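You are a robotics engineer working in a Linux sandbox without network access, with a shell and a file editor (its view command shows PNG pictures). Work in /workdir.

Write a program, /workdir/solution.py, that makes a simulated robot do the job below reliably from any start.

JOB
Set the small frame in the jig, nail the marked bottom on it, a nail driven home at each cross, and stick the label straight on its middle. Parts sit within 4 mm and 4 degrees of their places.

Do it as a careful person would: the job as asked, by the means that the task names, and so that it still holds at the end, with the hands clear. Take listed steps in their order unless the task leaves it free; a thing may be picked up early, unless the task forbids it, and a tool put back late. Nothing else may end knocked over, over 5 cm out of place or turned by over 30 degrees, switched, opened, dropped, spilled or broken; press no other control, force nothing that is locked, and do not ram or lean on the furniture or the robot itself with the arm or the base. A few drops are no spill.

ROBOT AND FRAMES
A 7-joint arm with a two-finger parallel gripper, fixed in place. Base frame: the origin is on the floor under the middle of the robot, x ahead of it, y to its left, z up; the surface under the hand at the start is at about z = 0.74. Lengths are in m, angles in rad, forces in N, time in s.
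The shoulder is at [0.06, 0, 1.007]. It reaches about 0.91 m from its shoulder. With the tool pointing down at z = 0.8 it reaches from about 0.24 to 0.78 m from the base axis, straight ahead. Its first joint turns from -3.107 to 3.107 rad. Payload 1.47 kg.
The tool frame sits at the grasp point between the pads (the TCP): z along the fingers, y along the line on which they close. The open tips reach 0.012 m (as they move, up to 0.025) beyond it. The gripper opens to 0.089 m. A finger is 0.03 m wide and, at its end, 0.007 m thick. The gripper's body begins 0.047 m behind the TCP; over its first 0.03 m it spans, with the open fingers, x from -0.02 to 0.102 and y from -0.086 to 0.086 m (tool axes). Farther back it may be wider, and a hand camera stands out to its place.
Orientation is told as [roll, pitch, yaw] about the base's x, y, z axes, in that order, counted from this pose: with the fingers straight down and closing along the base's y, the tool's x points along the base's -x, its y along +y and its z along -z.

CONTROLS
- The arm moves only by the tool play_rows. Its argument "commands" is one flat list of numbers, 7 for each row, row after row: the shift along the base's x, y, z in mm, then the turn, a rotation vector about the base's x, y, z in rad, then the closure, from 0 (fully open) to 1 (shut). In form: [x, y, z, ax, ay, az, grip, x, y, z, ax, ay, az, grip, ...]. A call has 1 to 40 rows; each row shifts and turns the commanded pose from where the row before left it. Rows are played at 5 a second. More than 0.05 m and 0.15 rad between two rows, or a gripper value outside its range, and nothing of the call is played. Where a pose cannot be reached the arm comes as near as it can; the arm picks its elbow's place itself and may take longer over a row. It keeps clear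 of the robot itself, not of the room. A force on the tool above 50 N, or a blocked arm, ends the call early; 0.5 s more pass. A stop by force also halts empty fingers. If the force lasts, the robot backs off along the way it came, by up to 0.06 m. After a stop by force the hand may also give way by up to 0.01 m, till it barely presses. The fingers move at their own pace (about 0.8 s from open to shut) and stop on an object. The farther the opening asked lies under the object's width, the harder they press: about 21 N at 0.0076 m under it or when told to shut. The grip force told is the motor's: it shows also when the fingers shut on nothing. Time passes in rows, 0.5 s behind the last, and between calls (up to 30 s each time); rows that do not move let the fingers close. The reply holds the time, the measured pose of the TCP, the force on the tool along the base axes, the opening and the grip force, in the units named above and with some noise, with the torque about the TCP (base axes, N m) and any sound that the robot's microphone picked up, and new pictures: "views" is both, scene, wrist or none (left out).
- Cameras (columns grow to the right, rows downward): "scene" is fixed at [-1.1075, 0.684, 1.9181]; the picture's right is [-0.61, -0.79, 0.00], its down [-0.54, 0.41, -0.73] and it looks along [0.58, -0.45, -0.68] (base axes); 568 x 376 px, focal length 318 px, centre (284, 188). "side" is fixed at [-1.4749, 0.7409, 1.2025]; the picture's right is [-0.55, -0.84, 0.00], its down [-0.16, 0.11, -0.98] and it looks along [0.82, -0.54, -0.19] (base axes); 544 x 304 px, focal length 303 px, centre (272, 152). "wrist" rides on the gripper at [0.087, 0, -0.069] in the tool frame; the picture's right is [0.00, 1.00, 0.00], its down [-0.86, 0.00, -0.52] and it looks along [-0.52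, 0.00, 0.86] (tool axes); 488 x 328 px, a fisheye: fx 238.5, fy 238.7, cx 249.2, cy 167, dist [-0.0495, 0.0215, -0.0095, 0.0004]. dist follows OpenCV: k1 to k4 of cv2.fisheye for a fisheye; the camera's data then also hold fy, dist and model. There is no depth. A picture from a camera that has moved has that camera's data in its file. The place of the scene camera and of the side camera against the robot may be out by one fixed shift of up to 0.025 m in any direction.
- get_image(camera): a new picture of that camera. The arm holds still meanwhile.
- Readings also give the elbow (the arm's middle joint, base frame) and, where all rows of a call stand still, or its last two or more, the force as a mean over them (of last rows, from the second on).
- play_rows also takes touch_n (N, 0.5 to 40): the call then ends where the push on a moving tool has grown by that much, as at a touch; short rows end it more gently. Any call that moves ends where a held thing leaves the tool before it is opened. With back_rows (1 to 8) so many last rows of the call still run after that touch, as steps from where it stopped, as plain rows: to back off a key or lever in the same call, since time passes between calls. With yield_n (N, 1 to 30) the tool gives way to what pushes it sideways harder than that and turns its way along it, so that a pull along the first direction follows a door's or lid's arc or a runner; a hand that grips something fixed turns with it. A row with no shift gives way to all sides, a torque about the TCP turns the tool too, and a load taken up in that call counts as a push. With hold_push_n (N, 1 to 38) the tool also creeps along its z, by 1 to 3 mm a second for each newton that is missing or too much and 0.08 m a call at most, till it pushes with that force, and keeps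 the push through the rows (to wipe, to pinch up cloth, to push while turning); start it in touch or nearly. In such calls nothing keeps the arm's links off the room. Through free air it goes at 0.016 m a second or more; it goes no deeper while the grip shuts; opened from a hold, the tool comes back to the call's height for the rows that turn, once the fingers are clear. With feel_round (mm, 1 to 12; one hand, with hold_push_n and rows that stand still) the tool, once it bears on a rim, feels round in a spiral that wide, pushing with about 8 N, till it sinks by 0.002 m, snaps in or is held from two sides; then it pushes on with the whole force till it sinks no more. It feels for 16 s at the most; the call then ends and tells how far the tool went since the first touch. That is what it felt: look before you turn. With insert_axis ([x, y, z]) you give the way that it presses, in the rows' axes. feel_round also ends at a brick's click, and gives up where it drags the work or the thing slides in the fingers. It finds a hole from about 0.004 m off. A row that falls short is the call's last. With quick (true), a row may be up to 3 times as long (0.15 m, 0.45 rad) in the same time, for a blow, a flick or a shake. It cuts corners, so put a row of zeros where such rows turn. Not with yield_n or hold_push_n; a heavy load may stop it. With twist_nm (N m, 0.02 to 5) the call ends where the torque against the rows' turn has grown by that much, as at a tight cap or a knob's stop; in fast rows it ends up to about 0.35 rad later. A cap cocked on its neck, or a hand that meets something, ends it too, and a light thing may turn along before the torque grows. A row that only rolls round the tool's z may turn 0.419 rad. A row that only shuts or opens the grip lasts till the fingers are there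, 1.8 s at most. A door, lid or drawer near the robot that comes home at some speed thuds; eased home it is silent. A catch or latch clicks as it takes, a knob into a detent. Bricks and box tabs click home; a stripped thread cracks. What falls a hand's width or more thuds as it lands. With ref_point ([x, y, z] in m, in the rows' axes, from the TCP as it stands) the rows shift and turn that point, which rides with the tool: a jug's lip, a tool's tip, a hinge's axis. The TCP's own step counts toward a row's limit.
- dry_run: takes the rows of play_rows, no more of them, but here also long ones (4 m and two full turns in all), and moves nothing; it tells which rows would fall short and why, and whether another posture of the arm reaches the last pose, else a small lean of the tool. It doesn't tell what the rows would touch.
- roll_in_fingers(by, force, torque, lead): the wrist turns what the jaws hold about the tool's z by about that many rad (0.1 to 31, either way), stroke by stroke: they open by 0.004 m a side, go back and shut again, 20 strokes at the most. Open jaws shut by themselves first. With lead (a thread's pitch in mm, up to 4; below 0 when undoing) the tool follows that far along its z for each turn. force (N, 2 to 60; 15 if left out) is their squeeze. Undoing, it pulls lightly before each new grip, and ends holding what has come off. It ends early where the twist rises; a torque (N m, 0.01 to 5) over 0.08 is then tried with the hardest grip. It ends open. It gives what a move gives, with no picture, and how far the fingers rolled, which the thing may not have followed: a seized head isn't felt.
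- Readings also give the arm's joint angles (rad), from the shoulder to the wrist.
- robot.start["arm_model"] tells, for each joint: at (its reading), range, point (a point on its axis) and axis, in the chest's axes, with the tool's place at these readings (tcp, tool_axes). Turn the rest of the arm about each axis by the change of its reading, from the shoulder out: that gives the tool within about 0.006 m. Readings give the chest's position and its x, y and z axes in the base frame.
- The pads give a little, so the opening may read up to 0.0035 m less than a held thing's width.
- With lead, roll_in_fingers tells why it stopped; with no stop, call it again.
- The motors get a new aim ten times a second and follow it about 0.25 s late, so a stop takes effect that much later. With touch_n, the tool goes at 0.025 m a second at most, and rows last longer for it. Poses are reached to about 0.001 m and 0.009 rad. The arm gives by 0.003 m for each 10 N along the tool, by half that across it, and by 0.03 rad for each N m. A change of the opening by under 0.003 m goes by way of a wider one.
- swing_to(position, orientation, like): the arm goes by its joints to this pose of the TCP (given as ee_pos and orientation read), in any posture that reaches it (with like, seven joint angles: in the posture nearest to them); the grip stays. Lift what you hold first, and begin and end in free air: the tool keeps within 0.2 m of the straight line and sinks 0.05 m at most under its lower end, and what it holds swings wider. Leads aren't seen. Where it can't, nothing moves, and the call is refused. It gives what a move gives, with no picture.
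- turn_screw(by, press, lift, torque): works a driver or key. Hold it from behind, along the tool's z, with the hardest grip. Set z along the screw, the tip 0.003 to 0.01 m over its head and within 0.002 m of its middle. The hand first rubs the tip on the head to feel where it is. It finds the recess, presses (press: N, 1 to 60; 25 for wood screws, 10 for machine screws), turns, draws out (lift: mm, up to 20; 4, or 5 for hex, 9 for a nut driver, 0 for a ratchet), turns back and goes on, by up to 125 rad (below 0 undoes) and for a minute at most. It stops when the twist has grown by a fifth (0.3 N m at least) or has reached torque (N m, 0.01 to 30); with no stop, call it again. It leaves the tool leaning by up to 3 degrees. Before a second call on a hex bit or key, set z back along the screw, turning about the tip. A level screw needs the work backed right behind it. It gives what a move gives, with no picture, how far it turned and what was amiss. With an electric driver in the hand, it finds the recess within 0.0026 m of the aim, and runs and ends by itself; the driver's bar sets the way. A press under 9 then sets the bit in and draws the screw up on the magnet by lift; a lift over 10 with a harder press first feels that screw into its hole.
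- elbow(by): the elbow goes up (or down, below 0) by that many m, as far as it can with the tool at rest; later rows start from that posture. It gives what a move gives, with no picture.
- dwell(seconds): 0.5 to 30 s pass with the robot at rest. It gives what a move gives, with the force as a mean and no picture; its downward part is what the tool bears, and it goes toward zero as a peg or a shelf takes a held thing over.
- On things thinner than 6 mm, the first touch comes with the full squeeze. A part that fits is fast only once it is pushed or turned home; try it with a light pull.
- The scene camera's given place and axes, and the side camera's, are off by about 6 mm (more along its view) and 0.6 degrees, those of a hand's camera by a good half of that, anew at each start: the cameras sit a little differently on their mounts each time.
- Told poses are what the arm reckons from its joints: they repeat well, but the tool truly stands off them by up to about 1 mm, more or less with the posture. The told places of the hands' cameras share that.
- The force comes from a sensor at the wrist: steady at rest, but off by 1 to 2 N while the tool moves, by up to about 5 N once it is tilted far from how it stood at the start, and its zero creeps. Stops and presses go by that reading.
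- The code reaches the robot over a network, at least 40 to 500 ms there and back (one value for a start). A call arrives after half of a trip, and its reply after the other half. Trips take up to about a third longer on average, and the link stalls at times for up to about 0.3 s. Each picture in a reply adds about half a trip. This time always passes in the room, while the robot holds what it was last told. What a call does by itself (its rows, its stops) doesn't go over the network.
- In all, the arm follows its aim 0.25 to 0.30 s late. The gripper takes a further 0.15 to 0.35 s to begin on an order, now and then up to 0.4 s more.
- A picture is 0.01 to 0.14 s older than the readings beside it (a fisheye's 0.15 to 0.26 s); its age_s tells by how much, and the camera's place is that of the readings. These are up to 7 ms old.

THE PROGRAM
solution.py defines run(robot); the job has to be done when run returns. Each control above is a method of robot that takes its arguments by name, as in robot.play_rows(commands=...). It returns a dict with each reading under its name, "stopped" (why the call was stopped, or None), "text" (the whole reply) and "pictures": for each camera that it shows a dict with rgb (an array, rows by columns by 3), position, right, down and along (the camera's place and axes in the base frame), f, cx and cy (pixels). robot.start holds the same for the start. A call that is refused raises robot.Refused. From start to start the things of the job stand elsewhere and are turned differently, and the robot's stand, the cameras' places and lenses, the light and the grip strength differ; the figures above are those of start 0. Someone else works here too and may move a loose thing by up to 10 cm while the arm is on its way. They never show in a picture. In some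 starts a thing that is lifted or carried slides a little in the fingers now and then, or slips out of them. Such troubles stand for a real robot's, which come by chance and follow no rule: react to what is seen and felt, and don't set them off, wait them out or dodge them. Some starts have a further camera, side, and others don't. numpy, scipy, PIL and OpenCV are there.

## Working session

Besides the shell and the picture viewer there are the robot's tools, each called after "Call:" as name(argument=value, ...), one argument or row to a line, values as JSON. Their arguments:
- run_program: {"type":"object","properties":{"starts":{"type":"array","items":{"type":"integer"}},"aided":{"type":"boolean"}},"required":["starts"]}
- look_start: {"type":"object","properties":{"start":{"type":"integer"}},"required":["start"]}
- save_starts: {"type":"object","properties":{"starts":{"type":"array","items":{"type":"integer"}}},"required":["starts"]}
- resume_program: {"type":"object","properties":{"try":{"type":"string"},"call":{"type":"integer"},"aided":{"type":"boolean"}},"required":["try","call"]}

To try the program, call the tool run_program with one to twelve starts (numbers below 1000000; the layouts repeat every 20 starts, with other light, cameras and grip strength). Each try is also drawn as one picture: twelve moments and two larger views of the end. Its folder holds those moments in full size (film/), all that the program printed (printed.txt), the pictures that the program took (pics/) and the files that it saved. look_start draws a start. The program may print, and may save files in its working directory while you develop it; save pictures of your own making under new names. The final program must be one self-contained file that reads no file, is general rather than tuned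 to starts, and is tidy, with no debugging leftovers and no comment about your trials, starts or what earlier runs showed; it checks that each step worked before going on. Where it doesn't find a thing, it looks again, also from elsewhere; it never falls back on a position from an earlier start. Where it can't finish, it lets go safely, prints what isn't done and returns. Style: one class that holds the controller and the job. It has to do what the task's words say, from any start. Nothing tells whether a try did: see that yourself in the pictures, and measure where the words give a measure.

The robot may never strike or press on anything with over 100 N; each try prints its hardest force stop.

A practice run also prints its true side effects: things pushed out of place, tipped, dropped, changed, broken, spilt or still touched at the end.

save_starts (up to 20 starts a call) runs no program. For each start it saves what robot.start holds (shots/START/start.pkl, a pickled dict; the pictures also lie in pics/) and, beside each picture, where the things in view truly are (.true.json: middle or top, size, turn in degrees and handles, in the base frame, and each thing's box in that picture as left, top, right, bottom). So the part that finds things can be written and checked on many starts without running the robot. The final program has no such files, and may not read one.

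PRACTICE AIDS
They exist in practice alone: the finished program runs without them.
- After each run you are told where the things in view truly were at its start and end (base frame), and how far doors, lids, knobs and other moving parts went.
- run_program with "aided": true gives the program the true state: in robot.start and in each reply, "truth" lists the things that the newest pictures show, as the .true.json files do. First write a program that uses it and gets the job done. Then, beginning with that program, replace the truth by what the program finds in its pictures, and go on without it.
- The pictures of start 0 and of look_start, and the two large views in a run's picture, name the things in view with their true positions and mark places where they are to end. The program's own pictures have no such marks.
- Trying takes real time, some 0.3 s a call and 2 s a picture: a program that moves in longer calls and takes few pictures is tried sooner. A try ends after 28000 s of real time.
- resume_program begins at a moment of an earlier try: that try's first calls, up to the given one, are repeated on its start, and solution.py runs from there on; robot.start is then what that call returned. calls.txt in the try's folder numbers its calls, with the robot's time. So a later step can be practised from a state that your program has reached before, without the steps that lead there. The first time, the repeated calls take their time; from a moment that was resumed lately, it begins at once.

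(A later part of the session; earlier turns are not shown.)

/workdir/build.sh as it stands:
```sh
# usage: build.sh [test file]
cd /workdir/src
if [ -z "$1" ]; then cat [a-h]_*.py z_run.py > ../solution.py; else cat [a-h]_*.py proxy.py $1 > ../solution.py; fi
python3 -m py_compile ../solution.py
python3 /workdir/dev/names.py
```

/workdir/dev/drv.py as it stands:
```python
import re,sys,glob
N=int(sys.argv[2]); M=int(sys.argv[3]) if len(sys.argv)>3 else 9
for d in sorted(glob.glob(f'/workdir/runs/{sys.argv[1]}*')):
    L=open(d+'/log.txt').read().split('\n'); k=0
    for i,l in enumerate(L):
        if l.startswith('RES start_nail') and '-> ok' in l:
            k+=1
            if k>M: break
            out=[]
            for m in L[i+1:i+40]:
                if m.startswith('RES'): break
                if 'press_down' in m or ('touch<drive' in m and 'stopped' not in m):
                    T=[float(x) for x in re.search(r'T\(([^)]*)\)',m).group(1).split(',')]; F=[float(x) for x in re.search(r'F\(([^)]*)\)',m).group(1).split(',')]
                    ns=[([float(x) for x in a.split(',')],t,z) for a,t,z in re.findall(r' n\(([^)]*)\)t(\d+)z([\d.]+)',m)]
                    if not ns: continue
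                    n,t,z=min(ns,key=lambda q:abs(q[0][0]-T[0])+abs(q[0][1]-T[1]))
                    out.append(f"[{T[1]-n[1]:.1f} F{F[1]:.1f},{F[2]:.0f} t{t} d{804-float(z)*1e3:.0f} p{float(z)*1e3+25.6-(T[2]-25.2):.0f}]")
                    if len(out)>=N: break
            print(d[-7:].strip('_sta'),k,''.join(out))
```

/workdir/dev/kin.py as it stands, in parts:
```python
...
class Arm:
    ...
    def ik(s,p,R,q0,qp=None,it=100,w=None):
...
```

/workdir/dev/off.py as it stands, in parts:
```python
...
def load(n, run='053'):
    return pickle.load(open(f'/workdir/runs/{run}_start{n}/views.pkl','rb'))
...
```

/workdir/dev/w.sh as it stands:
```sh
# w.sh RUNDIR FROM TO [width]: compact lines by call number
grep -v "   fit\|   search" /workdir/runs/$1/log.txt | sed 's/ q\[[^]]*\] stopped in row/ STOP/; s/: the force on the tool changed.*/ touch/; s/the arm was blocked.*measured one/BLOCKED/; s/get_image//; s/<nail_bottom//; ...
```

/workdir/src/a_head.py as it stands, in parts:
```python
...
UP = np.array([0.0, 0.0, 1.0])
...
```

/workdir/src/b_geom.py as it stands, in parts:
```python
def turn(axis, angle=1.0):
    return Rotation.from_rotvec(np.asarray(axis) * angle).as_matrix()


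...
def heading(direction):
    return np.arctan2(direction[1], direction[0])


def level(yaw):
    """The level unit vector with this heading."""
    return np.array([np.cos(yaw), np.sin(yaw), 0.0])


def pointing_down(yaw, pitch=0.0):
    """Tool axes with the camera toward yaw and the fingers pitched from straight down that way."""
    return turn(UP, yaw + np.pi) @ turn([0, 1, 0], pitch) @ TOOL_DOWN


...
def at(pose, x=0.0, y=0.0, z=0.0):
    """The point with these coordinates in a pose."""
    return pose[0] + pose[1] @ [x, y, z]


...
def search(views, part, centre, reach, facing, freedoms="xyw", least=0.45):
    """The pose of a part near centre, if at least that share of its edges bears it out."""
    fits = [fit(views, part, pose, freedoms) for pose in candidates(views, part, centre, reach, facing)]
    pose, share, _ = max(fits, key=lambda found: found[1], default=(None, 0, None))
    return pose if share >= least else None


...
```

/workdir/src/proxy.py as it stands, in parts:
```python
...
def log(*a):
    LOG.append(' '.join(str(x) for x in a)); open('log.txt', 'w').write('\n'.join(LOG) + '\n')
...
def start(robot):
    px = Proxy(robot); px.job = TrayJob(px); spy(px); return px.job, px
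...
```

```bash
cd /workdir; python3 dev/drv.py 086 0 | head -3; cat src/t_seam.py | cut -c1-220 | head -45; grep -l "seam\|RES off" runs/0[5-7]*/solution.py | head; cat dev/seam.sh
```

```text
rt260 1 [4.0 F-0.1,0 t4 d4 p-1]
rt260 2 [3.7 F-0.0,0 t3 d4 p-1]
rt260 3 [0.8 F0.1,-0 t90 d1 p7]
CASES = [(0,0.3,0.35,5e-4),(0,0.3,0.35,5e-4),(0,0.3,0.35,5e-4),(0,0.3,0.45,5e-4),(0,0.3,0.45,5e-4),(0,0.0,None,5e-4)]
def run(robot):
    job, px = restore(robot); out = []; B = job.bottom; u, v = B[1][:, 0], B[1][:, 1]
    blk = (at(job.jig, 0.2453, -0.025, 0.018), job.jig[1])
    for (x, y), (hx, hy), (th, pit, hr, step) in zip(CROSSES, HOLES, CASES):
        C = at(B, x, y); C[2] = 0.804; e = -v; rad = level(job.outward(C)); s = f"RES th{th} pit{pit} hr{hr}: "
        R = pointing_down(heading(u)) @ turn([0, 1, 0], pit); z0 = R.T @ -UP
        exit0 = np.array([np.sign(z0[0]) * min(0.011, 0.04 * abs(pit)), 0, FINGERTIP])
        L = 0.0145 - (0.015 - abs(exit0[0])) * abs(np.sin(pit)); tip0 = exit0 + (0.0256 - L) * z0
        job.fingers(0.012); P = at(blk, hx, hy, -0.009) - R @ tip0
        job.travel(P + UP * 0.025, R, height=0.11); job.settle(P); job.fingers(0); g = job.reply['finger_force']
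        job.shift(UP * 0.015, step=0.005)
        R = turn(np.cross(UP, -e), th) @ R; z = R @ z0; P = C - R @ tip0
        if not job.travel(P - z * 0.01, R, height=0.11): out.append(s + 'lost'); continue
        job.settle(P - z * 0.008); F0 = job.force(); job.follow([], rest=2, views='wrist'); job.touch(z * 0.012)
        d0 = (at(job.tool(), *tip0) - C) @ z; s += f"slid{-d0*1e3:.1f}"
        def depth(): return (L + (at(job.tool(), *tip0) - C) @ z) * z0[2]
        def error():
            d = C - at(job.tool(), *tip0); d = d - z * (d @ z); F = job.force() - F0
            if hr is not None and F[2] > 4: d = d - e * (d @ e) - e * (hr * F[2] - F @ e) / 1500
            return d
        for k in range(14):
            job.shift(0.7 * error() + z * 0.0015 - rad * 0.0004 * (0 < job.force()[2] < 7), rest=2)
            if depth() > 0.0145: break
        last = ''
        for k in range(30):
            job.shift(0.5 * error() + z * step, rest=2); F = job.force() - F0
            if f"{depth()*1e3:.1f}" != last or F[2] > Fl + 0.5: s += f" {depth()*1e3:.1f}:{F[2]:.1f}"
            last = f"{depth()*1e3:.1f}"; Fl = F[2]
            t = true_nail(job, C)
            if t is None: s += ' gone'; break
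            if t['foot_top_z'][0] < 0.8025 - th * 0.004: s += ' BIT'; break
            if depth() > 0.022 or F[2] > 13.5: break
        t = true_nail(job, C)
        out.append(s + (f" H{F@e:.1f},{F@u:.1f} t{t['tilt']} {t['foot_top_z']} g{g:.0f}" if t else ''))
        job.aim = job.tool(); job.shift(UP * 0.0005, rest=2); F = job.force() - F0; p0 = job.tool()[0]; s = f"RES     test {F[2]:.1f},{F@v:.1f}:"
        for k in range(5):
            job.shift(v * 0.001, rest=2); F = job.force() - F0; s += f" {(job.tool()[0]-p0)@v*1e3:.1f}>{F@v:.1f},{F[2]:.1f}"
        job.shift(-v * 0.005, rest=2); t = true_nail(job, C); out.append(s + (f" t{t['tilt']} {t['foot_top_z']}" if t else ''))
        job.aim = job.tool(); job.fingers(0.02); job.shift(UP * 0.04)
    for o in out: log(o)
seam () 
{ 
    ( echo "CASES = $1";
    cat src/t_seam0.py ) > src/t_seam.py;
    bash build.sh t_seam.py
}
ladder () 
{ 
    ( echo "CASES = $1";
    cat src/t_ladder0.py ) > src/t_ladder.py;
    bash build.sh t_ladder.py
}
```

```bash
cd /workdir; cat > dev/sn.py <<'E'
import re,sys,glob
for d in sorted(glob.glob(f'/workdir/runs/{sys.argv[1]}*')):
    L=open(d+'/log.txt').read().split('\n'); k=0; out=[]
    for l in L:
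        if re.match(r'\d+ (touch<)?start_nail',l) and 'stopped' not in l:
            T=[float(x) for x in re.search(r'T\(([^)]*)\)',l).group(1).split(',')]; F=[float(x) for x in re.search(r'F\(([^)]*)\)',l).group(1).split(',')]
            if 'touch<' in l: z0=T[2]; out=[f"z{z0:.1f}"]
            elif out and F[2]>6: out.append(f"{z0-T[2]:.1f}:{F[2]:.1f}")
        if l.startswith('RES start_nail'):
            k+=1
            if '-> ok' in l and k<=int(sys.argv[2]): print(d[-7:].strip('_sta'),k,' '.join(out[:1]+out[1:][-15:]),'|',' '.join(l.split()[9:12]))
            out=[]
E
python3 dev/sn.py 089 6;  python3 dev/sn.py 086 6; grep -h -i "HEARD" runs/089*/log.txt | sed 's/.*HEARD//' | sort | uniq -c | sort -rn | head
```

```text
rt0 1 z843.1 2.6:10.2 2.7:11.1 2.7:11.1 4.1:10.2 4.4:11.4 5.1:10.9 5.3:11.8 5.4:11.1 6.8:11.4 6.9:11.2 7.7:10.3 7.9:11.6 8.1:11.4 8.2:13.2 8.6:12.8 | (-80.8,56.8,815.0) t3 [0.802,
rt1 1 z844.0 0.0:6.4 0.1:8.3 0.1:8.2 0.4:9.7 0.4:9.4 0.4:10.7 0.4:10.6 1.6:10.9 1.7:10.6 1.9:10.7 2.0:11.9 2.2:11.8 2.3:12.1 2.5:13.5 2.9:13.2 | (-81.9,55.1,814.0) t5 [0.801,
rt1 2 z844.2 0.1:6.3 0.2:7.8 0.2:7.9 0.3:9.3 0.3:9.2 0.3:10.4 0.3:10.3 1.0:10.7 1.1:10.5 1.3:11.6 1.5:11.8 1.7:13.1 1.9:13.4 2.4:12.9 | (-0.5,55.8,815.0) t4 [0.801,
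rt1 3 z843.2 0.3:7.3 0.4:9.2 0.4:9.1 0.4:9.0 0.4:10.2 0.4:10.2 1.2:10.7 1.4:11.5 1.5:11.2 1.7:11.0 1.8:12.7 1.9:12.6 2.1:12.4 2.3:13.8 2.8:13.2 | (82.2,56.5,814.0) t4 [0.801,
rt11 1 z843.6 3.3:10.9 3.5:11.9 3.6:11.5 3.8:11.3 4.6:12.6 4.7:11.7 5.7:12.5 5.8:12.3 6.0:12.7 6.2:12.4 6.2:12.7 7.2:13.1 7.4:12.9 7.6:14.3 8.1:13.9 | (-82.9,53.9,813.0) t4 [0.8,
rt2 1 z844.4 0.4:6.4 0.6:7.9 0.6:8.4 0.7:10.1 0.7:10.2 1.3:10.8 1.4:10.6 2.2:11.5 2.4:12.2 2.5:12.0 2.7:12.4 2.7:14.0 3.1:13.7 | (-68.3,61.8,805.0) t94 [0.802,
rt2 2 z842.9 0.3:6.6 0.6:8.4 0.6:8.7 0.5:10.3 0.5:10.6 0.8:11.8 0.9:11.6 1.3:12.1 2.0:12.8 2.1:12.2 2.3:13.2 2.4:12.7 2.4:12.9 2.6:14.6 3.4:14.2 | (-69.0,62.5,805.0) t94 [0.802,
rt2 3 z841.4 0.4:7.1 0.4:7.3 0.6:8.8 0.6:8.9 0.6:9.2 0.4:10.7 0.4:10.7 0.6:12.2 0.7:12.0 0.9:11.7 1.5:14.0 1.9:13.6 | (1.0,54.6,815.0) t3 [0.802,
rt260 2 z843.5 3.0:10.9 3.7:11.8 3.8:11.5 4.2:11.7 4.4:11.5 4.9:12.0 5.4:12.1 5.8:12.2 6.0:12.4 7.7:11.7 7.9:11.5 8.6:11.6 8.7:11.5 9.4:11.6 9.7:11.1 | None
rt260 3 z843.3 4.1:7.9 4.1:7.7 4.2:9.1 4.3:9.5 4.5:10.4 5.3:9.7 5.5:10.0 5.5:9.9 6.4:10.6 6.4:10.5 8.1:8.9 8.2:10.3 8.2:10.2 8.7:10.9 8.8:10.6 | (1.2,60.5,815.0) t4 [0.802,
rt260 4 z843.4 4.8:6.4 4.9:7.7 4.9:8.0 4.9:9.4 5.0:10.0 5.3:10.5 5.4:10.4 5.6:10.8 6.2:11.1 6.3:10.9 7.3:11.2 7.4:10.9 7.5:10.7 9.0:11.1 9.3:10.8 | (83.2,57.5,814.0) t2 [0.801,
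rt3 1 z843.8 0.4:8.1 0.5:8.8 0.5:8.8 0.5:10.0 0.5:9.9 1.7:10.0 1.8:9.8 2.0:11.4 2.1:11.1 2.3:11.6 2.5:12.6 2.7:12.5 2.8:12.7 3.0:13.8 3.4:13.1 | (-81.5,55.1,814.0) t4 [0.801,
rt4 1 z843.9 0.4:6.9 0.3:8.7 0.3:8.5 0.3:9.8 0.3:9.8 0.9:9.9 1.0:9.6 1.2:10.7 1.4:10.5 1.7:10.9 1.9:11.9 2.1:12.0 2.4:12.0 2.6:13.6 2.9:13.3 | (-82.3,55.0,814.0) t4 [0.801,
rt4 2 z844.0 0.8:6.9 0.8:6.9 0.8:9.0 0.8:8.9 0.8:10.2 0.8:10.1 1.3:10.5 1.4:10.3 1.6:11.4 1.8:11.5 1.9:12.7 2.3:12.6 | (0.4,55.7,815.0) t4 [0.801,
rt4 3 z843.8 0.3:7.4 0.4:8.7 0.5:8.5 0.5:9.4 0.5:9.6 1.1:9.5 1.2:8.9 1.4:10.4 1.6:10.2 1.7:10.5 1.9:11.7 2.1:12.0 2.5:11.7 2.7:12.6 3.2:12.3 | (81.1,55.8,814.0) t4 [0.801,
rt4 4 z843.4 0.2:6.3 0.2:6.3 0.5:8.9 0.5:8.7 0.5:8.6 0.5:10.2 0.5:10.0 1.3:10.4 1.5:12.0 1.7:11.7 1.7:12.0 1.9:13.8 2.4:13.2 | (-82.2,-53.9,815.0) t4 [0.801,
rt4 5 z843.8 0.4:6.9 0.5:8.2 0.5:8.2 0.6:9.8 0.6:9.9 0.6:10.1 1.3:10.9 1.9:11.1 2.1:10.9 2.2:11.9 2.4:11.6 2.9:10.7 3.1:11.6 3.3:13.2 3.8:12.8 | (0.5,-53.2,815.0) t4 [0.802,
rt4 6 z843.9 1.3:8.2 1.4:9.8 1.6:9.6 2.1:9.8 2.8:9.5 2.9:10.1 3.1:9.8 3.8:11.4 4.0:12.1 4.1:11.7 4.5:10.7 4.8:12.0 4.9:11.7 5.3:13.6 5.8:13.2 | (82.5,-53.1,815.0) t3 [0.802,
rt5 1 z844.1 0.3:6.7 0.4:8.2 0.4:8.3 0.5:9.6 0.8:9.5 0.8:11.3 0.8:11.1 0.8:11.0 1.6:11.3 1.8:11.1 2.0:12.3 2.1:12.2 2.4:13.8 2.8:13.4 | (-81.0,55.2,815.0) t5 [0.801,
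rt6 1 z843.2 0.3:9.0 0.3:9.2 0.3:11.0 0.3:11.0 0.3:10.8 0.4:12.5 0.6:13.0 0.6:14.1 0.7:13.8 0.9:14.1 1.1:15.7 1.8:15.4 | (-83.6,55.6,815.0) t3 [0.802,
rt7 1 z842.9 1.5:10.6 1.7:10.4 1.9:11.5 2.0:11.3 2.0:11.8 2.7:12.3 2.9:11.8 3.3:12.5 3.4:12.3 4.0:12.7 4.3:12.6 4.8:13.1 5.0:12.9 5.9:13.3 6.3:12.9 | None
rt7 2 z845.4 0.3:7.7 0.4:9.0 0.5:8.9 0.6:10.4 0.6:10.4 0.7:10.4 0.7:12.1 0.8:11.3 1.2:12.4 1.7:12.5 1.7:12.5 2.1:12.7 2.3:12.7 3.7:13.0 3.7:12.9 | (-68.4,55.8,806.0) t90 [0.803,
rt7 3 z842.6 0.4:6.4 0.5:7.9 0.6:8.0 0.6:8.9 0.5:9.3 0.5:10.4 0.5:10.3 0.8:11.1 1.0:11.3 1.2:11.7 1.9:11.5 2.1:11.7 2.3:13.4 2.7:12.7 | (-74.8,55.1,806.0) t92 [0.803,
rt7 4 z843.6 1.5:11.4 1.7:12.0 2.0:12.3 2.1:12.1 2.9:12.3 3.0:12.0 4.1:12.2 4.5:12.4 4.7:12.1 5.2:12.6 6.2:12.8 6.3:11.8 6.6:12.8 7.0:13.4 7.4:13.0 | (-77.6,62.1,802.0) t85 [0.799,
rt7 5 z843.1 0.4:10.5 0.4:10.5 0.6:11.2 0.8:11.0 0.9:11.2 1.3:12.1 1.5:12.0 2.3:12.3 2.6:12.1 2.8:11.8 3.1:12.4 3.4:12.5 3.9:12.3 5.6:12.9 6.0:12.4 | (1.6,55.0,813.0) t3 [0.8,
rt7 6 z843.8 1.0:11.3 1.2:11.3 2.2:11.2 2.4:11.3 2.6:11.2 3.1:12.4 3.5:12.3 3.8:12.1 4.6:12.4 5.0:12.8 5.1:12.4 5.4:12.8 5.7:12.7 6.5:12.9 6.9:12.6 | None
rt8 1 z842.9 0.3:6.9 0.3:7.2 0.5:8.6 0.5:8.4 0.5:8.3 0.6:10.0 0.6:10.4 0.9:11.8 1.0:11.5 1.0:11.3 1.2:13.3 1.6:12.6 | (-83.4,56.9,815.0) t4 [0.802,
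rt260 1 z844.1 4.2:9.7 4.2:10.4 4.2:10.3 5.3:10.4 5.4:10.7 5.5:10.5 5.7:12.0 6.2:11.5 6.3:11.3 7.7:12.2 8.4:11.9 8.8:11.2 8.9:11.0 9.8:11.6 10.2:11.1 | (-80.8,56.4,813.0) t4 [0.8,
rt260 3 z843.5 3.3:10.6 5.5:9.4 5.6:9.0 5.8:10.9 5.9:10.6 5.9:10.6 6.1:11.8 6.2:11.7 6.3:11.9 8.0:11.9 8.2:11.2 8.6:11.5 8.9:11.5 9.6:10.9 9.7:6.4 | (1.9,57.0,813.0) t3 [0.8,
rt260 4 z844.6 4.7:9.7 4.9:10.5 4.9:10.6 7.0:9.1 7.1:8.7 7.2:8.5 7.3:10.3 7.5:10.3 9.5:9.8 9.6:9.2 9.7:9.0 9.9:10.5 10.0:10.4 10.7:9.8 10.7:6.9 | (71.9,60.4,805.0) t90 [0.803,
rt260 5 z845.4 5.9:10.3 6.0:10.0 6.4:10.5 8.4:9.9 8.5:9.7 8.6:10.6 8.8:10.4 9.0:11.1 9.1:10.4 9.7:11.4 9.9:11.2 10.6:11.4 11.1:10.7 11.9:10.2 12.0:6.9 | (82.5,56.9,814.0) t3 [0.801,
      3  thud
      1  thud, thud
```

```bash
cd /workdir; cat > dev/drv2.py <<'E'
import re,sys,glob
for d in sorted(sum((glob.glob(f'/workdir/runs/{a}*') for a in sys.argv[1:]),[])):
    L=open(d+'/log.txt').read().split('\n'); out=None
    for m in L:
        if 'touch<drive' in m and 'stopped' not in m: out=[]
        if out is not None and ('drive_home' in m) and ' n(' in m:
            T=[float(x) for x in re.search(r'T\(([^)]*)\)',m).group(1).split(',')]; F=[float(x) for x in re.search(r'F\(([^)]*)\)',m).group(1).split(',')]
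            ns=[([float(x) for x in a.split(',')],t,z) for a,t,z in re.findall(r' n\(([^)]*)\)t(\d+)z([\d.]+)',m)]
            n,t,z=min(ns,key=lambda q:abs(q[0][0]-T[0])+abs(q[0][1]-T[1]))
            if not out and not (float(z)>0.797 and int(t)<30): out=None; continue
            out.append(f"[{T[1]-n[1]:.1f} F{F[0]:.1f},{F[1]:.1f},{F[2]:.0f} t{t} d{804-float(z)*1e3:.0f} p{float(z)*1e3+25.6-(T[2]-25.2):.0f}]")
            if F[2]>19 or len(out)>7: print(d[-12:],''.join(out)); out=None
E
python3 dev/drv2.py 071 073 074 075 076 077 078 083 084 086; python3 - <<'E'
import json,glob
f=sorted(glob.glob('/workdir/runs/089_start4/pics/*.json'))
print(len(f))
E
grep -h "get_image\|^[0-9]* [a-z_<]* *  |" runs/089_start4/log.txt | grep -o "nail([^|]*" | tail -5
```

```text
084_start260 [-5.1 F-0.2,-0.2,2 t2 d0 p0][-5.7 F-0.3,-0.5,7 t1 d0 p1][-6.1 F-0.5,-0.9,12 t1 d2 p0][-9.2 F-0.3,-0.2,8 t6 d4 p7][-9.5 F-0.5,0.3,13 t5 d4 p8][-9.2 F-0.1,-0.1,18 t6 d5 p7][-9.3 F0.2,-0.4,22 t7 d6 p8]
084_start260 [-3.5 F-0.4,-0.1,0 t2 d2 p-1][-4.5 F-0.7,-0.1,7 t2 d0 p0][-5.1 F-1.2,-0.3,11 t5 d2 p0][-8.9 F-0.2,0.0,-0 t88 d2 p15][-10.8 F-0.5,-0.0,-0 t88 d2 p21][-11.6 F-0.4,-1.2,3 t88 d2 p24][-11.8 F-0.5,-2.7,10 t88 d2 p24][-11.9 F0.1,-2.4,17 t88 d2 p24]
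084_start260 [-4.0 F-0.7,0.1,2 t2 d0 p0][-4.6 F-0.6,-0.1,7 t1 d0 p1][-4.4 F-0.7,-0.1,12 t1 d1 p1][-4.4 F-0.7,0.1,17 t3 d3 p1][-4.5 F-0.4,-0.3,20 t3 d5 p2]
084_start260 [2.9 F-0.6,0.3,2 t5 d0 p-0][2.1 F-0.6,0.4,8 t4 d0 p0][2.7 F-1.0,1.5,13 t9 d2 p-0][3.3 F-1.5,2.4,17 t13 d4 p-0][3.1 F-0.8,1.7,21 t15 d6 p0]
086_start260 [4.0 F-0.2,-0.1,0 t4 d4 p-1][4.4 F0.0,0.0,2 t4 d4 p-1][4.6 F0.2,-0.2,5 t4 d4 p-0][4.0 F-0.3,0.5,9 t4 d4 p-0][3.7 F0.3,0.2,13 t5 d4 p0][3.7 F0.3,-0.3,19 t7 d5 p0]
086_start260 [3.7 F-0.2,-0.0,0 t3 d4 p-1][3.3 F-0.4,1.2,2 t2 d4 p-0][3.7 F-0.6,0.6,5 t3 d4 p-0][3.9 F-0.6,0.2,10 t3 d4 p0][4.1 F-0.3,0.2,14 t4 d4 p1][4.5 F-0.4,-0.3,19 t6 d5 p-0][3.9 F-0.4,1.2,22 t6 d6 p1]
086_start260 [4.3 F-0.4,-0.1,0 t4 d3 p-0][3.6 F-0.5,1.1,1 t2 d3 p0][4.2 F-0.2,0.3,6 t4 d4 p-0][4.2 F-0.8,0.5,9 t4 d4 p-0][3.8 F-0.5,1.5,13 t3 d4 p0][4.6 F-0.3,0.7,18 t6 d4 p1][4.3 F-0.1,0.4,22 t6 d6 p0]
55
nail(-80.8,-99.2,750.0) y0 t129 
nail(81.9,-172.6,741.0) y0 t88 
nail(9.6,117.2,741.0) y-41 t88 
nail(81.8,53.6,796.0) y1 t1 
```

```bash
cd /workdir; for d in runs/089*; do echo "$(basename $d) $(stat -c %y $d/solution.py | cut -c12-19) $(stat -c %y $d/log.txt | cut -c12-19) $(stat -c %y $d/state.pkl | cut -c12-19) $(tail -1 $d/calls.txt)"; done; bash dev/w.sh 089_start12 130 140 170; grep -B6 -A1 "RES TROUBLE" runs/089_start2/log.txt | cut -c1-170;  grep -B5 "RES TROUBLE" runs/089_start7/log.txt | cut -c1-170
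```

```text
089_start0 22:06:11 23:18:28 22:10:12 3118 5194.1 s get_image
089_start1 22:06:11 22:29:11 22:10:01 716 1072.7 s get_image
089_start11 22:05:08 22:17:46 22:09:16 339 540.0 s get_image
089_start12 22:06:01 22:14:29 22:10:06 223 389.1 s get_image
089_start2 22:05:31 22:20:05 22:09:25 430 663.0 s get_image
089_start260 22:05:08 22:26:20 22:09:02 669 936.6 s get_image
089_start3 22:06:02 22:16:42 22:10:18 309 505.8 s get_image
089_start4 22:05:08 22:33:29 22:09:25 834 1338.8 s get_image
089_start5 22:05:35 22:19:00 22:09:57 325 587.3 s get_image
089_start6 22:05:38 22:15:27 22:09:39 283 436.5 s get_image
089_start7 22:05:32 22:48:02 22:09:50 1287 2235.2 s get_image
089_start8 22:05:08 22:18:10 22:09:19 329 528.5 s get_image
130 take_nail t225 T(206.2,-4.5,801.7) F(0.4,-0.5,0.6) w3.2 g25
131 take_nail t226 T(206.2,-4.5,801.7) F(0.3,-0.5,0.6) w3.2 g24
132 take_nail t228 T(206.0,-4.7,817.9) F(0.4,-0.5,0.4) w3.2 g24
133 sn t230 T(-51.5,48.8,860.3) F(0.8,-0.1,0.2) w3.2 g25
134 sn t232 T(-51.7,48.7,861.2) F(0.4,-0.3,0.4) w3.2 g25
135 sn t232 T(-54.5,48.5,860.0) F(0.4,-0.5,0.6) w3.2 g25
136  t234 T(-54.5,48.6,859.9) F(0.2,-0.5,0.5) w12.1 g0
137  t235 T(-54.5,48.6,859.9) F(0.2,-0.5,0.5) w12.1 g0
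138  t236 T(-54.8,47.3,869.6) F(0.7,-0.4,0.6) w12.1 g0
139 stand_upright<find_label t237 T(-54.3,45.8,880.0) F(0.4,-0.3,0.5) w12.1 g0
140 stand_upright<find_label t240 T(-27.1,-196.0,1039.5) F(-0.1,0.6,0.2) w12.1 g0 q[ 0.97 -0.1   0.02  1.95 -0.    1.29  0.  ] 
   fit nail block (245.4,-24.8,769.4) y-0.4 t8.1 share 0.77 
340 find_block<take_nail t515 T(276.0,-51.4,894.7) F(-0.1,0.2,-0.2) w12.0 g0
341 find_block<take_nail get_image  | frame(1.6,-1.3,775.0) y180 t0 | bottom(2.3,-0.6,801.0) y-0 t0 | label(306.6,127.5,816.0) y13 t0
342 find_block<take_nail t520 T(204.8,-23.1,894.5) F(0.1,0.3,-0.2) w12.0 g0
343 find_block<take_nail get_image  | frame(1.6,-1.3,775.0) y180 t0 | bottom(2.3,-0.6,801.0) y-0 t0 | label(306.6,127.5,816.0) y13 t0
   fit nail block (245.8,-24.3,772.2) y-0.1 t8.1 share 0.77 
RES TROUBLE the nail block is not where it was seen
344  t522 T(204.8,-23.1,894.5) F(0.1,0.3,-0.2) w12.0 g0
1201 press_down<drive_home t2061 T(-81.3,-50.2,828.8) F(0.2,0.6,41.5) w0.0 g22 e31.4 n(-81.9,-55.2,796.0)t2z0.783
1202 press_down<drive_home t2063 T(-81.0,-51.9,829.6) F(-1.3,3.8,3.9) w0.0 g22 e32.4 n(-81.9,-56.6,797.0)t1z0.783
1203 drive_home<nail_bottom t2064 T(-78.2,-53.3,850.3) F(-0.1,9.3,-11.0) w0.0 g23 n(-79.8,-57.4,817.0)t5z0.803
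1204 drive_home<nail_bottom t2066 T(-78.3,-53.2,850.7) F(1.6,8.5,-12.6) w0.0 g23 n(-79.8,-57.4,817.0)t4z0.804
1205 drive_home<nail_bottom t2067 T(-78.2,-53.3,852.0) F(2.2,17.3,-24.6) w0.0 g23 n(-79.8,-57.4,818.0)t5z0.805
RES TROUBLE the arm does not reach where it has to go
```

```bash
cd /workdir; cat > dev/rel.py <<'E'
import re,sys,glob
for d in sorted(glob.glob(f'/workdir/runs/{sys.argv[1]}*')):
    L=open(d+'/log.txt').read().split('\n'); k=0; out=[]
    for l in L:
        if re.match(r'\d+ (touch<)?start_nail',l) and 'stopped' not in l:
            T=[float(x) for x in re.search(r'T\(([^)]*)\)',l).group(1).split(',')]; F=[float(x) for x in re.search(r'F\(([^)]*)\)',l).group(1).split(',')]
            w=float(re.search(r' w([\d.]+)',l).group(1))
            if 'touch<' in l: T0=T; F0=F; out=[]
            elif 'T0' in dir(): out.append((w,f"({T[0]-T0[0]:.1f},{T[1]-T0[1]:.1f},{T[2]-T0[2]:.1f}|{F[0]-F0[0]:.1f},{F[1]-F0[1]:.1f},{F[2]:.0f})"))
        if l.startswith('RES start_nail'):
            k+=1
            if '-> ok' in l:
                i=[j for j,o in enumerate(out) if o[0]>8][0]
                print(d[-7:].strip('_sta'),k,''.join(o[1] for o in out[i-3:i+1]),' '.join(l.split()[9:12]))
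            out=[]
E
python3 dev/rel.py 089; bash dev/w.sh 089_start4 560 590 120 | grep -A7 "touch<dh" | tail -9;  bash dev/w.sh 089_start4 700 760 120 | grep -A7 "touch<dh" | head -9
```

```text
rt0 1 (-0.2,2.6,-8.1|0.4,-3.2,11)(-0.5,2.9,-8.2|0.8,-4.4,13)(-0.5,2.8,-8.6|0.7,-4.2,13)(-0.3,3.2,-8.8|0.1,-0.2,0) (-80.8,56.8,815.0) t3 [0.802,
rt1 1 (0.9,2.1,-2.3|-0.8,-3.3,12)(0.8,2.2,-2.5|-0.7,-4.0,14)(0.7,2.2,-2.9|-0.7,-3.8,13)(0.7,1.5,-3.0|-0.1,0.2,1) (-81.9,55.1,814.0) t5 [0.801,
rt1 2 (0.4,1.7,-1.7|0.7,-3.1,13)(0.5,1.9,-1.9|0.0,-3.3,13)(0.8,1.9,-2.4|0.0,-3.0,13)(0.8,1.2,-2.2|-0.2,0.2,0) (-0.5,55.8,815.0) t4 [0.801,
rt1 3 (-0.3,2.4,-2.1|0.0,-2.3,12)(-0.3,3.1,-2.3|0.1,-3.6,14)(-0.2,2.8,-2.8|-0.1,-3.0,13)(-0.2,2.1,-2.8|0.0,0.0,0) (82.2,56.5,814.0) t4 [0.801,
rt11 1 (0.3,1.9,-7.4|-0.7,-3.1,13)(0.3,1.9,-7.6|-0.4,-3.7,14)(0.7,1.7,-8.1|-0.5,-3.5,14)(0.7,1.4,-8.0|0.2,-0.2,0) (-82.9,53.9,813.0) t4 [0.8,
rt2 1 (0.7,2.9,-2.7|-0.1,-3.5,12)(0.8,3.1,-2.7|0.3,-4.3,14)(0.8,3.1,-3.1|0.2,-4.1,14)(0.7,2.4,-3.0|-0.1,-0.2,0) (-68.3,61.8,805.0) t94 [0.802,
rt2 2 (-0.6,1.2,-2.4|-0.8,-2.7,13)(-0.7,1.2,-2.6|-0.5,-3.3,15)(-0.7,1.4,-3.4|-0.5,-3.2,14)(-0.7,1.9,-3.0|-0.1,-0.2,1) (-69.0,62.5,805.0) t94 [0.802,
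rt2 3 (0.5,0.8,-0.9|-0.5,-2.3,12)(0.6,1.6,-1.5|-1.0,-4.2,14)(0.7,1.8,-1.9|-1.0,-3.7,14)(0.7,1.1,-1.9|0.1,-0.2,0) (1.0,54.6,815.0) t3 [0.802,
rt260 2 (0.3,3.0,-8.7|0.4,-2.6,12)(0.1,2.8,-9.4|0.4,-2.7,12)(0.0,3.0,-9.7|0.2,-2.0,11)(0.2,2.4,-9.7|-0.3,0.2,-0) None
rt260 3 (0.0,5.9,-8.2|-1.6,-3.0,10)(0.2,5.9,-8.7|-1.6,-2.7,11)(0.1,6.0,-8.8|-1.6,-2.4,11)(0.0,6.1,-8.7|0.0,-0.7,0) (1.2,60.5,815.0) t4 [0.802,
rt260 4 (0.5,4.6,-7.5|0.2,-2.4,11)(0.5,4.8,-9.0|0.3,-2.9,11)(0.4,4.8,-9.3|0.2,-2.6,11)(0.3,4.2,-9.1|0.1,0.2,-0) (83.2,57.5,814.0) t2 [0.801,
rt3 1 (-0.1,0.7,-2.8|-0.7,-3.4,13)(0.0,0.6,-3.0|-0.8,-2.3,14)(0.0,0.8,-3.4|-0.7,-2.6,13)(0.0,0.0,-3.4|0.2,0.1,0) (-81.5,55.1,814.0) t4 [0.801,
rt4 1 (0.5,1.5,-2.4|0.2,-2.4,12)(0.5,1.8,-2.6|0.3,-4.1,14)(0.4,1.6,-2.9|0.3,-4.0,13)(0.5,1.0,-3.0|0.2,0.0,-0) (-82.3,55.0,814.0) t4 [0.801,
rt4 2 (0.5,1.3,-1.8|-0.6,-2.4,12)(0.4,1.8,-1.9|-0.6,-2.9,13)(0.4,1.8,-2.3|-0.6,-2.9,13)(0.6,0.7,-2.6|0.1,0.1,-0) (0.4,55.7,815.0) t4 [0.801,
rt4 3 (-0.5,2.2,-2.5|-1.3,-2.3,12)(-0.5,2.3,-2.7|-1.4,-2.7,13)(-0.6,2.4,-3.2|-1.4,-2.3,12)(-0.8,2.9,-3.1|0.1,-0.1,-0) (81.1,55.8,814.0) t4 [0.801,
rt4 4 (0.1,1.6,-1.7|-0.7,-3.1,12)(0.2,1.8,-1.9|-0.5,-3.8,14)(0.2,1.7,-2.4|-0.6,-3.6,13)(0.1,2.2,-2.4|0.0,0.1,-0) (-82.2,-53.9,815.0) t4 [0.801,
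rt4 5 (0.0,1.9,-3.1|-0.5,-3.8,12)(-0.1,1.9,-3.3|-0.4,-3.3,13)(0.0,1.8,-3.8|-0.4,-2.8,13)(-0.1,2.4,-3.8|0.3,-0.8,0) (0.5,-53.2,815.0) t4 [0.802,
rt4 6 (-0.1,1.8,-4.9|-0.1,-2.7,12)(-0.2,1.7,-5.3|0.8,-3.7,14)(-0.2,1.7,-5.8|0.7,-3.4,13)(-0.2,2.6,-5.9|0.0,0.1,0) (82.5,-53.1,815.0) t3 [0.802,
rt5 1 (0.5,2.4,-2.1|-0.6,-2.7,12)(0.3,2.5,-2.4|-0.3,-3.8,14)(0.3,2.5,-2.8|-0.3,-3.6,13)(0.2,2.6,-2.9|0.0,-0.2,1) (-81.0,55.2,815.0) t5 [0.801,
rt6 1 (0.2,1.7,-0.9|0.2,-3.5,14)(0.2,1.8,-1.1|0.4,-4.2,16)(0.2,1.6,-1.8|0.4,-4.1,15)(0.1,2.2,-1.7|0.2,-0.4,2) (-83.6,55.6,815.0) t3 [0.802,
rt7 1 (-0.5,0.8,-5.0|-0.4,-2.5,13)(-0.6,0.6,-5.9|-0.3,-4.6,13)(-0.6,0.6,-6.3|-0.2,-4.4,13)(-0.5,0.0,-6.2|0.2,-0.1,0) None
rt7 2 (0.0,1.3,-2.3|-0.3,-2.7,13)(0.4,1.8,-3.7|-0.2,-3.9,13)(0.4,1.8,-3.7|-0.2,-3.7,13)(0.2,1.3,-3.6|-0.1,0.2,0) (-68.4,55.8,806.0) t90 [0.803,
rt7 3 (0.4,1.3,-2.1|1.7,-3.4,12)(0.3,1.5,-2.3|2.6,-4.5,13)(0.3,1.3,-2.7|2.1,-4.0,13)(0.2,0.6,-2.8|0.1,-0.5,0) (-74.8,55.1,806.0) t92 [0.803,
rt7 4 (0.6,1.8,-6.6|-0.8,-2.3,13)(0.7,2.3,-7.0|-0.9,-4.4,13)(0.8,2.2,-7.4|-0.9,-4.1,13)(0.7,1.7,-7.3|-0.2,0.1,0) (-77.6,62.1,802.0) t85 [0.799,
rt7 5 (0.2,0.9,-3.9|-0.6,-2.2,12)(0.2,1.5,-5.6|-0.4,-3.6,13)(0.2,1.5,-6.0|-0.5,-3.2,12)(0.2,1.2,-6.0|-0.3,0.0,0) (1.6,55.0,813.0) t3 [0.8,
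rt7 6 (-0.2,2.4,-5.7|-0.7,-3.7,13)(0.0,2.2,-6.5|-0.4,-2.6,13)(-0.1,2.1,-6.9|-0.5,-2.5,13)(-0.1,1.2,-6.7|-0.2,0.4,0) None
rt7 7 (0.3,1.0,-6.6|-1.0,-2.7,13)(0.3,1.1,-6.9|0.2,-4.0,15)(0.1,1.2,-7.2|0.1,-3.7,14)(0.4,1.9,-7.2|0.1,-0.2,0) (-81.2,-53.1,816.0) t4 [0.803,
rt8 1 (-0.9,2.4,-1.0|-0.2,-1.0,11)(-0.9,2.8,-1.2|-0.2,-3.2,13)(-0.8,3.2,-1.6|-0.4,-2.5,13)(-0.8,2.9,-1.5|0.0,0.4,0) (-83.4,56.9,815.0) t4 [0.802,
579 touch<dh t928 T(-81.4,-55.7,828.4) F(0.3,-0.3,0.0) w0.0 g23 STOP 11 touch
580 touch<dh t929 T(-81.4,-55.6,828.4) F(0.2,-0.1,-0.4) w0.0 g23
581 dh t930 T(-81.8,-55.9,848.4) F(0.1,0.3,-0.6) w0.0 g23
582 nail_bottom t931 T(-81.8,-56.1,848.3) F(0.1,0.2,-0.6) w0.0 g23
583 take_nail t932 T(-81.7,-56.0,848.3) F(0.1,0.3,-0.7) w11.9 g0
584 take_nail t934 T(-81.7,-56.0,848.3) F(-0.0,0.3,-0.7) w11.9 g0
585 take_nail t937 T(248.9,-44.9,841.1) F(0.3,0.8,-0.8) w11.9 g0
586 still_lies<take_nail   | frame(-0.9,-0.9,775.0) y0 t0 | bottom(1.2,-0.1,801.0) y0 t0 | label(273.4,102.5,816.0) y-16
587 take_nail t939 T(248.0,-45.1,800.7) F(-0.0,0.6,-0.7) w11.9 g0
730 touch<dh t1155 T(81.8,-49.9,852.2) F(-0.1,0.2,0.3) w0.0 g23 STOP 10 touch
731 touch<dh t1156 T(81.8,-49.9,852.2) F(-0.0,0.1,0.1) w0.0 g23 n(82.5,-53.1,815.0)t4z0.802
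732 pd t1158 T(81.9,-50.0,851.9) F(-0.0,0.1,3.2) w0.0 g23 e-0.3 n(82.5,-53.1,815.0)t4z0.801
733 pd t1159 T(82.0,-48.9,852.6) F(-0.1,1.2,10.0) w0.0 g23 e3.3 n(82.5,-51.7,815.0)t7z0.802
734 pd t1160 T(81.5,-53.1,839.3) F(-0.1,1.1,2.4) w0.0 g22 e-5.1 HEARD thud
735 pd t1162 T(80.3,-54.2,834.3) F(-0.1,0.2,-0.5) w0.0 g23 e-5.7
736 pd t1163 T(80.8,-56.2,829.4) F(0.3,0.2,-0.9) w0.0 g22 e-5.1
737 pd t1165 T(80.8,-55.6,828.4) F(-0.6,-0.9,6.8) w0.0 g22 e-0.5
738 pd t1166 T(80.7,-55.7,828.4) F(-0.1,-3.2,14.7) w0.0 g21 e5.0
```

```bash
cd /workdir; python3 - <<'E'
import sys,json,pickle; sys.path.insert(0,'dev')
import numpy as np
from kin import Arm
from scipy.spatial.transform import Rotation as Rot
exec(open('src/a_head.py').read()+open('src/b_geom.py').read())
for i in range(20):
    a=Arm(pickle.load(open(f'shots/{i}/start.pkl','rb'))); seen={}
    for c in ['scene','side','wrist']:
        try:
            for t in json.load(open(f'shots/{i}/pics/000_{c}.true.json'))['things']: seen[t['name']]=t
        except FileNotFoundError: pass
    b=seen['marked bottom']; R=turn(UP,np.radians(b['yaw'])); J=(np.r_[b['centre'][:2],0.804]+R@[0.2995,-0.0603,0],R)
    sh=a.pt[0]; s=f"{i} jig from shoulder u,v {np.round((J[0]-sh)@R,3)[:2]} r"
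    for x in (-0.082,0,0.082):
        C=at(J,x,0.0545); az=heading(C-sh); s+=f" | {np.linalg.norm((C-sh)[:2]):.3f}"
        for name,ax,z in (('+',pointing_down(heading(R[:,0]))@turn([0,1,0],0.3),0.058),('-',pointing_down(heading(-R[:,0]))@turn([0,1,0],0.3),0.058),('d',pointing_down(heading(R[:,0])),0.06)):
            lo=None
            for extra in np.arange(-0.04,0.1,0.005):
                q,e=a.ik(C+z*UP+extra*level(az),ax,[az,0.8,0,1.0,0,1.3,0.0+(1.57 if name!='-' else -1.57)],it=60)
                if e>0.001: break
                lo=extra
            s+=f" {name}{'none' if lo is None else round(lo*1e3)}"
    print(s)
    if i in (0,): print(a.rng)
E
```

```text
0 jig from shoulder u,v [-0.163  0.535] r | 0.638 +45 -100 d75 | 0.612 +80 -100 d100 | 0.595 +100 -100 d100
[[-3.05433  3.05433]
 [-2.02458  2.05949]
 [-3.05433  3.05433]
 [-0.05236  3.15905]
 [-3.05433  3.05433]
 [-1.65806  3.10669]
 [-3.05433  3.05433]]
1 jig from shoulder u,v [-0.063  0.585] r | 0.656 +40 -75 d60 | 0.643 +65 -80 d70 | 0.640 +75 -70 d75
2 jig from shoulder u,v [-0.063  0.486] r | 0.559 +100 -100 d100 | 0.544 +100 -100 d100 | 0.540 +100 -100 d100
3 jig from shoulder u,v [-0.013  0.535] r | 0.597 +100 -100 d100 | 0.590 +100 -100 d100 | 0.594 +100 -100 d100
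4 jig from shoulder u,v [-0.012  0.585] r | 0.647 +55 -80 d70 | 0.640 +70 -75 d75 | 0.644 +80 -60 d70
5 jig from shoulder u,v [-0.113  0.536] r | 0.622 +70 -100 d95 | 0.601 +100 -100 d100 | 0.591 +100 -100 d100
6 jig from shoulder u,v [-0.013  0.486] r | 0.548 +100 -100 d100 | 0.540 +100 -100 d100 | 0.545 +100 -100 d100
7 jig from shoulder u,v [-0.063  0.585] r | 0.656 +40 -75 d60 | 0.643 +65 -80 d70 | 0.640 +75 -70 d75
8 jig from shoulder u,v [-0.12   0.468] r | 0.560 +100 -100 d100 | 0.536 +100 -100 d100 | 0.524 +100 -100 d100
9 jig from shoulder u,v [-0.07   0.418] r | 0.496 +100 -100 d100 | 0.477 +100 -100 d100 | 0.472 +100 -100 d100
10 jig from shoulder u,v [-0.062  0.486] r | 0.559 +100 -100 d100 | 0.544 +100 -100 d100 | 0.540 +100 -100 d100
11 jig from shoulder u,v [-0.121  0.418] r | 0.514 +100 -100 d100 | 0.487 +100 -100 d100 | 0.474 +100 -100 d100
12 jig from shoulder u,v [-0.063  0.636] r | 0.705 +-10 -25 d10 | 0.693 +15 -25 d20 | 0.691 +25 -20 d25
13 jig from shoulder u,v [-0.113  0.585] r | 0.669 +20 -65 d45 | 0.650 +50 -75 d65 | 0.641 +70 -75 d75
14 jig from shoulder u,v [-0.012  0.585] r | 0.647 +55 -80 d70 | 0.640 +70 -75 d75 | 0.644 +80 -60 d70
15 jig from shoulder u,v [-0.17   0.518] r | 0.626 +55 -100 d90 | 0.597 +95 -100 d100 | 0.579 +100 -100 d100
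16 jig from shoulder u,v [-0.063  0.585] r | 0.656 +40 -75 d60 | 0.643 +65 -80 d70 | 0.640 +75 -70 d75
17 jig from shoulder u,v [-0.112  0.485] r | 0.573 +100 -100 d100 | 0.551 +100 -100 d100 | 0.540 +100 -100 d100
18 jig from shoulder u,v [-0.062  0.535] r | 0.607 +90 -100 d100 | 0.593 +100 -100 d100 | 0.590 +100 -100 d100
19 jig from shoulder u,v [-0.113  0.485] r | 0.573 +100 -100 d100 | 0.551 +100 -100 d100 | 0.540 +100 -100 d100
```

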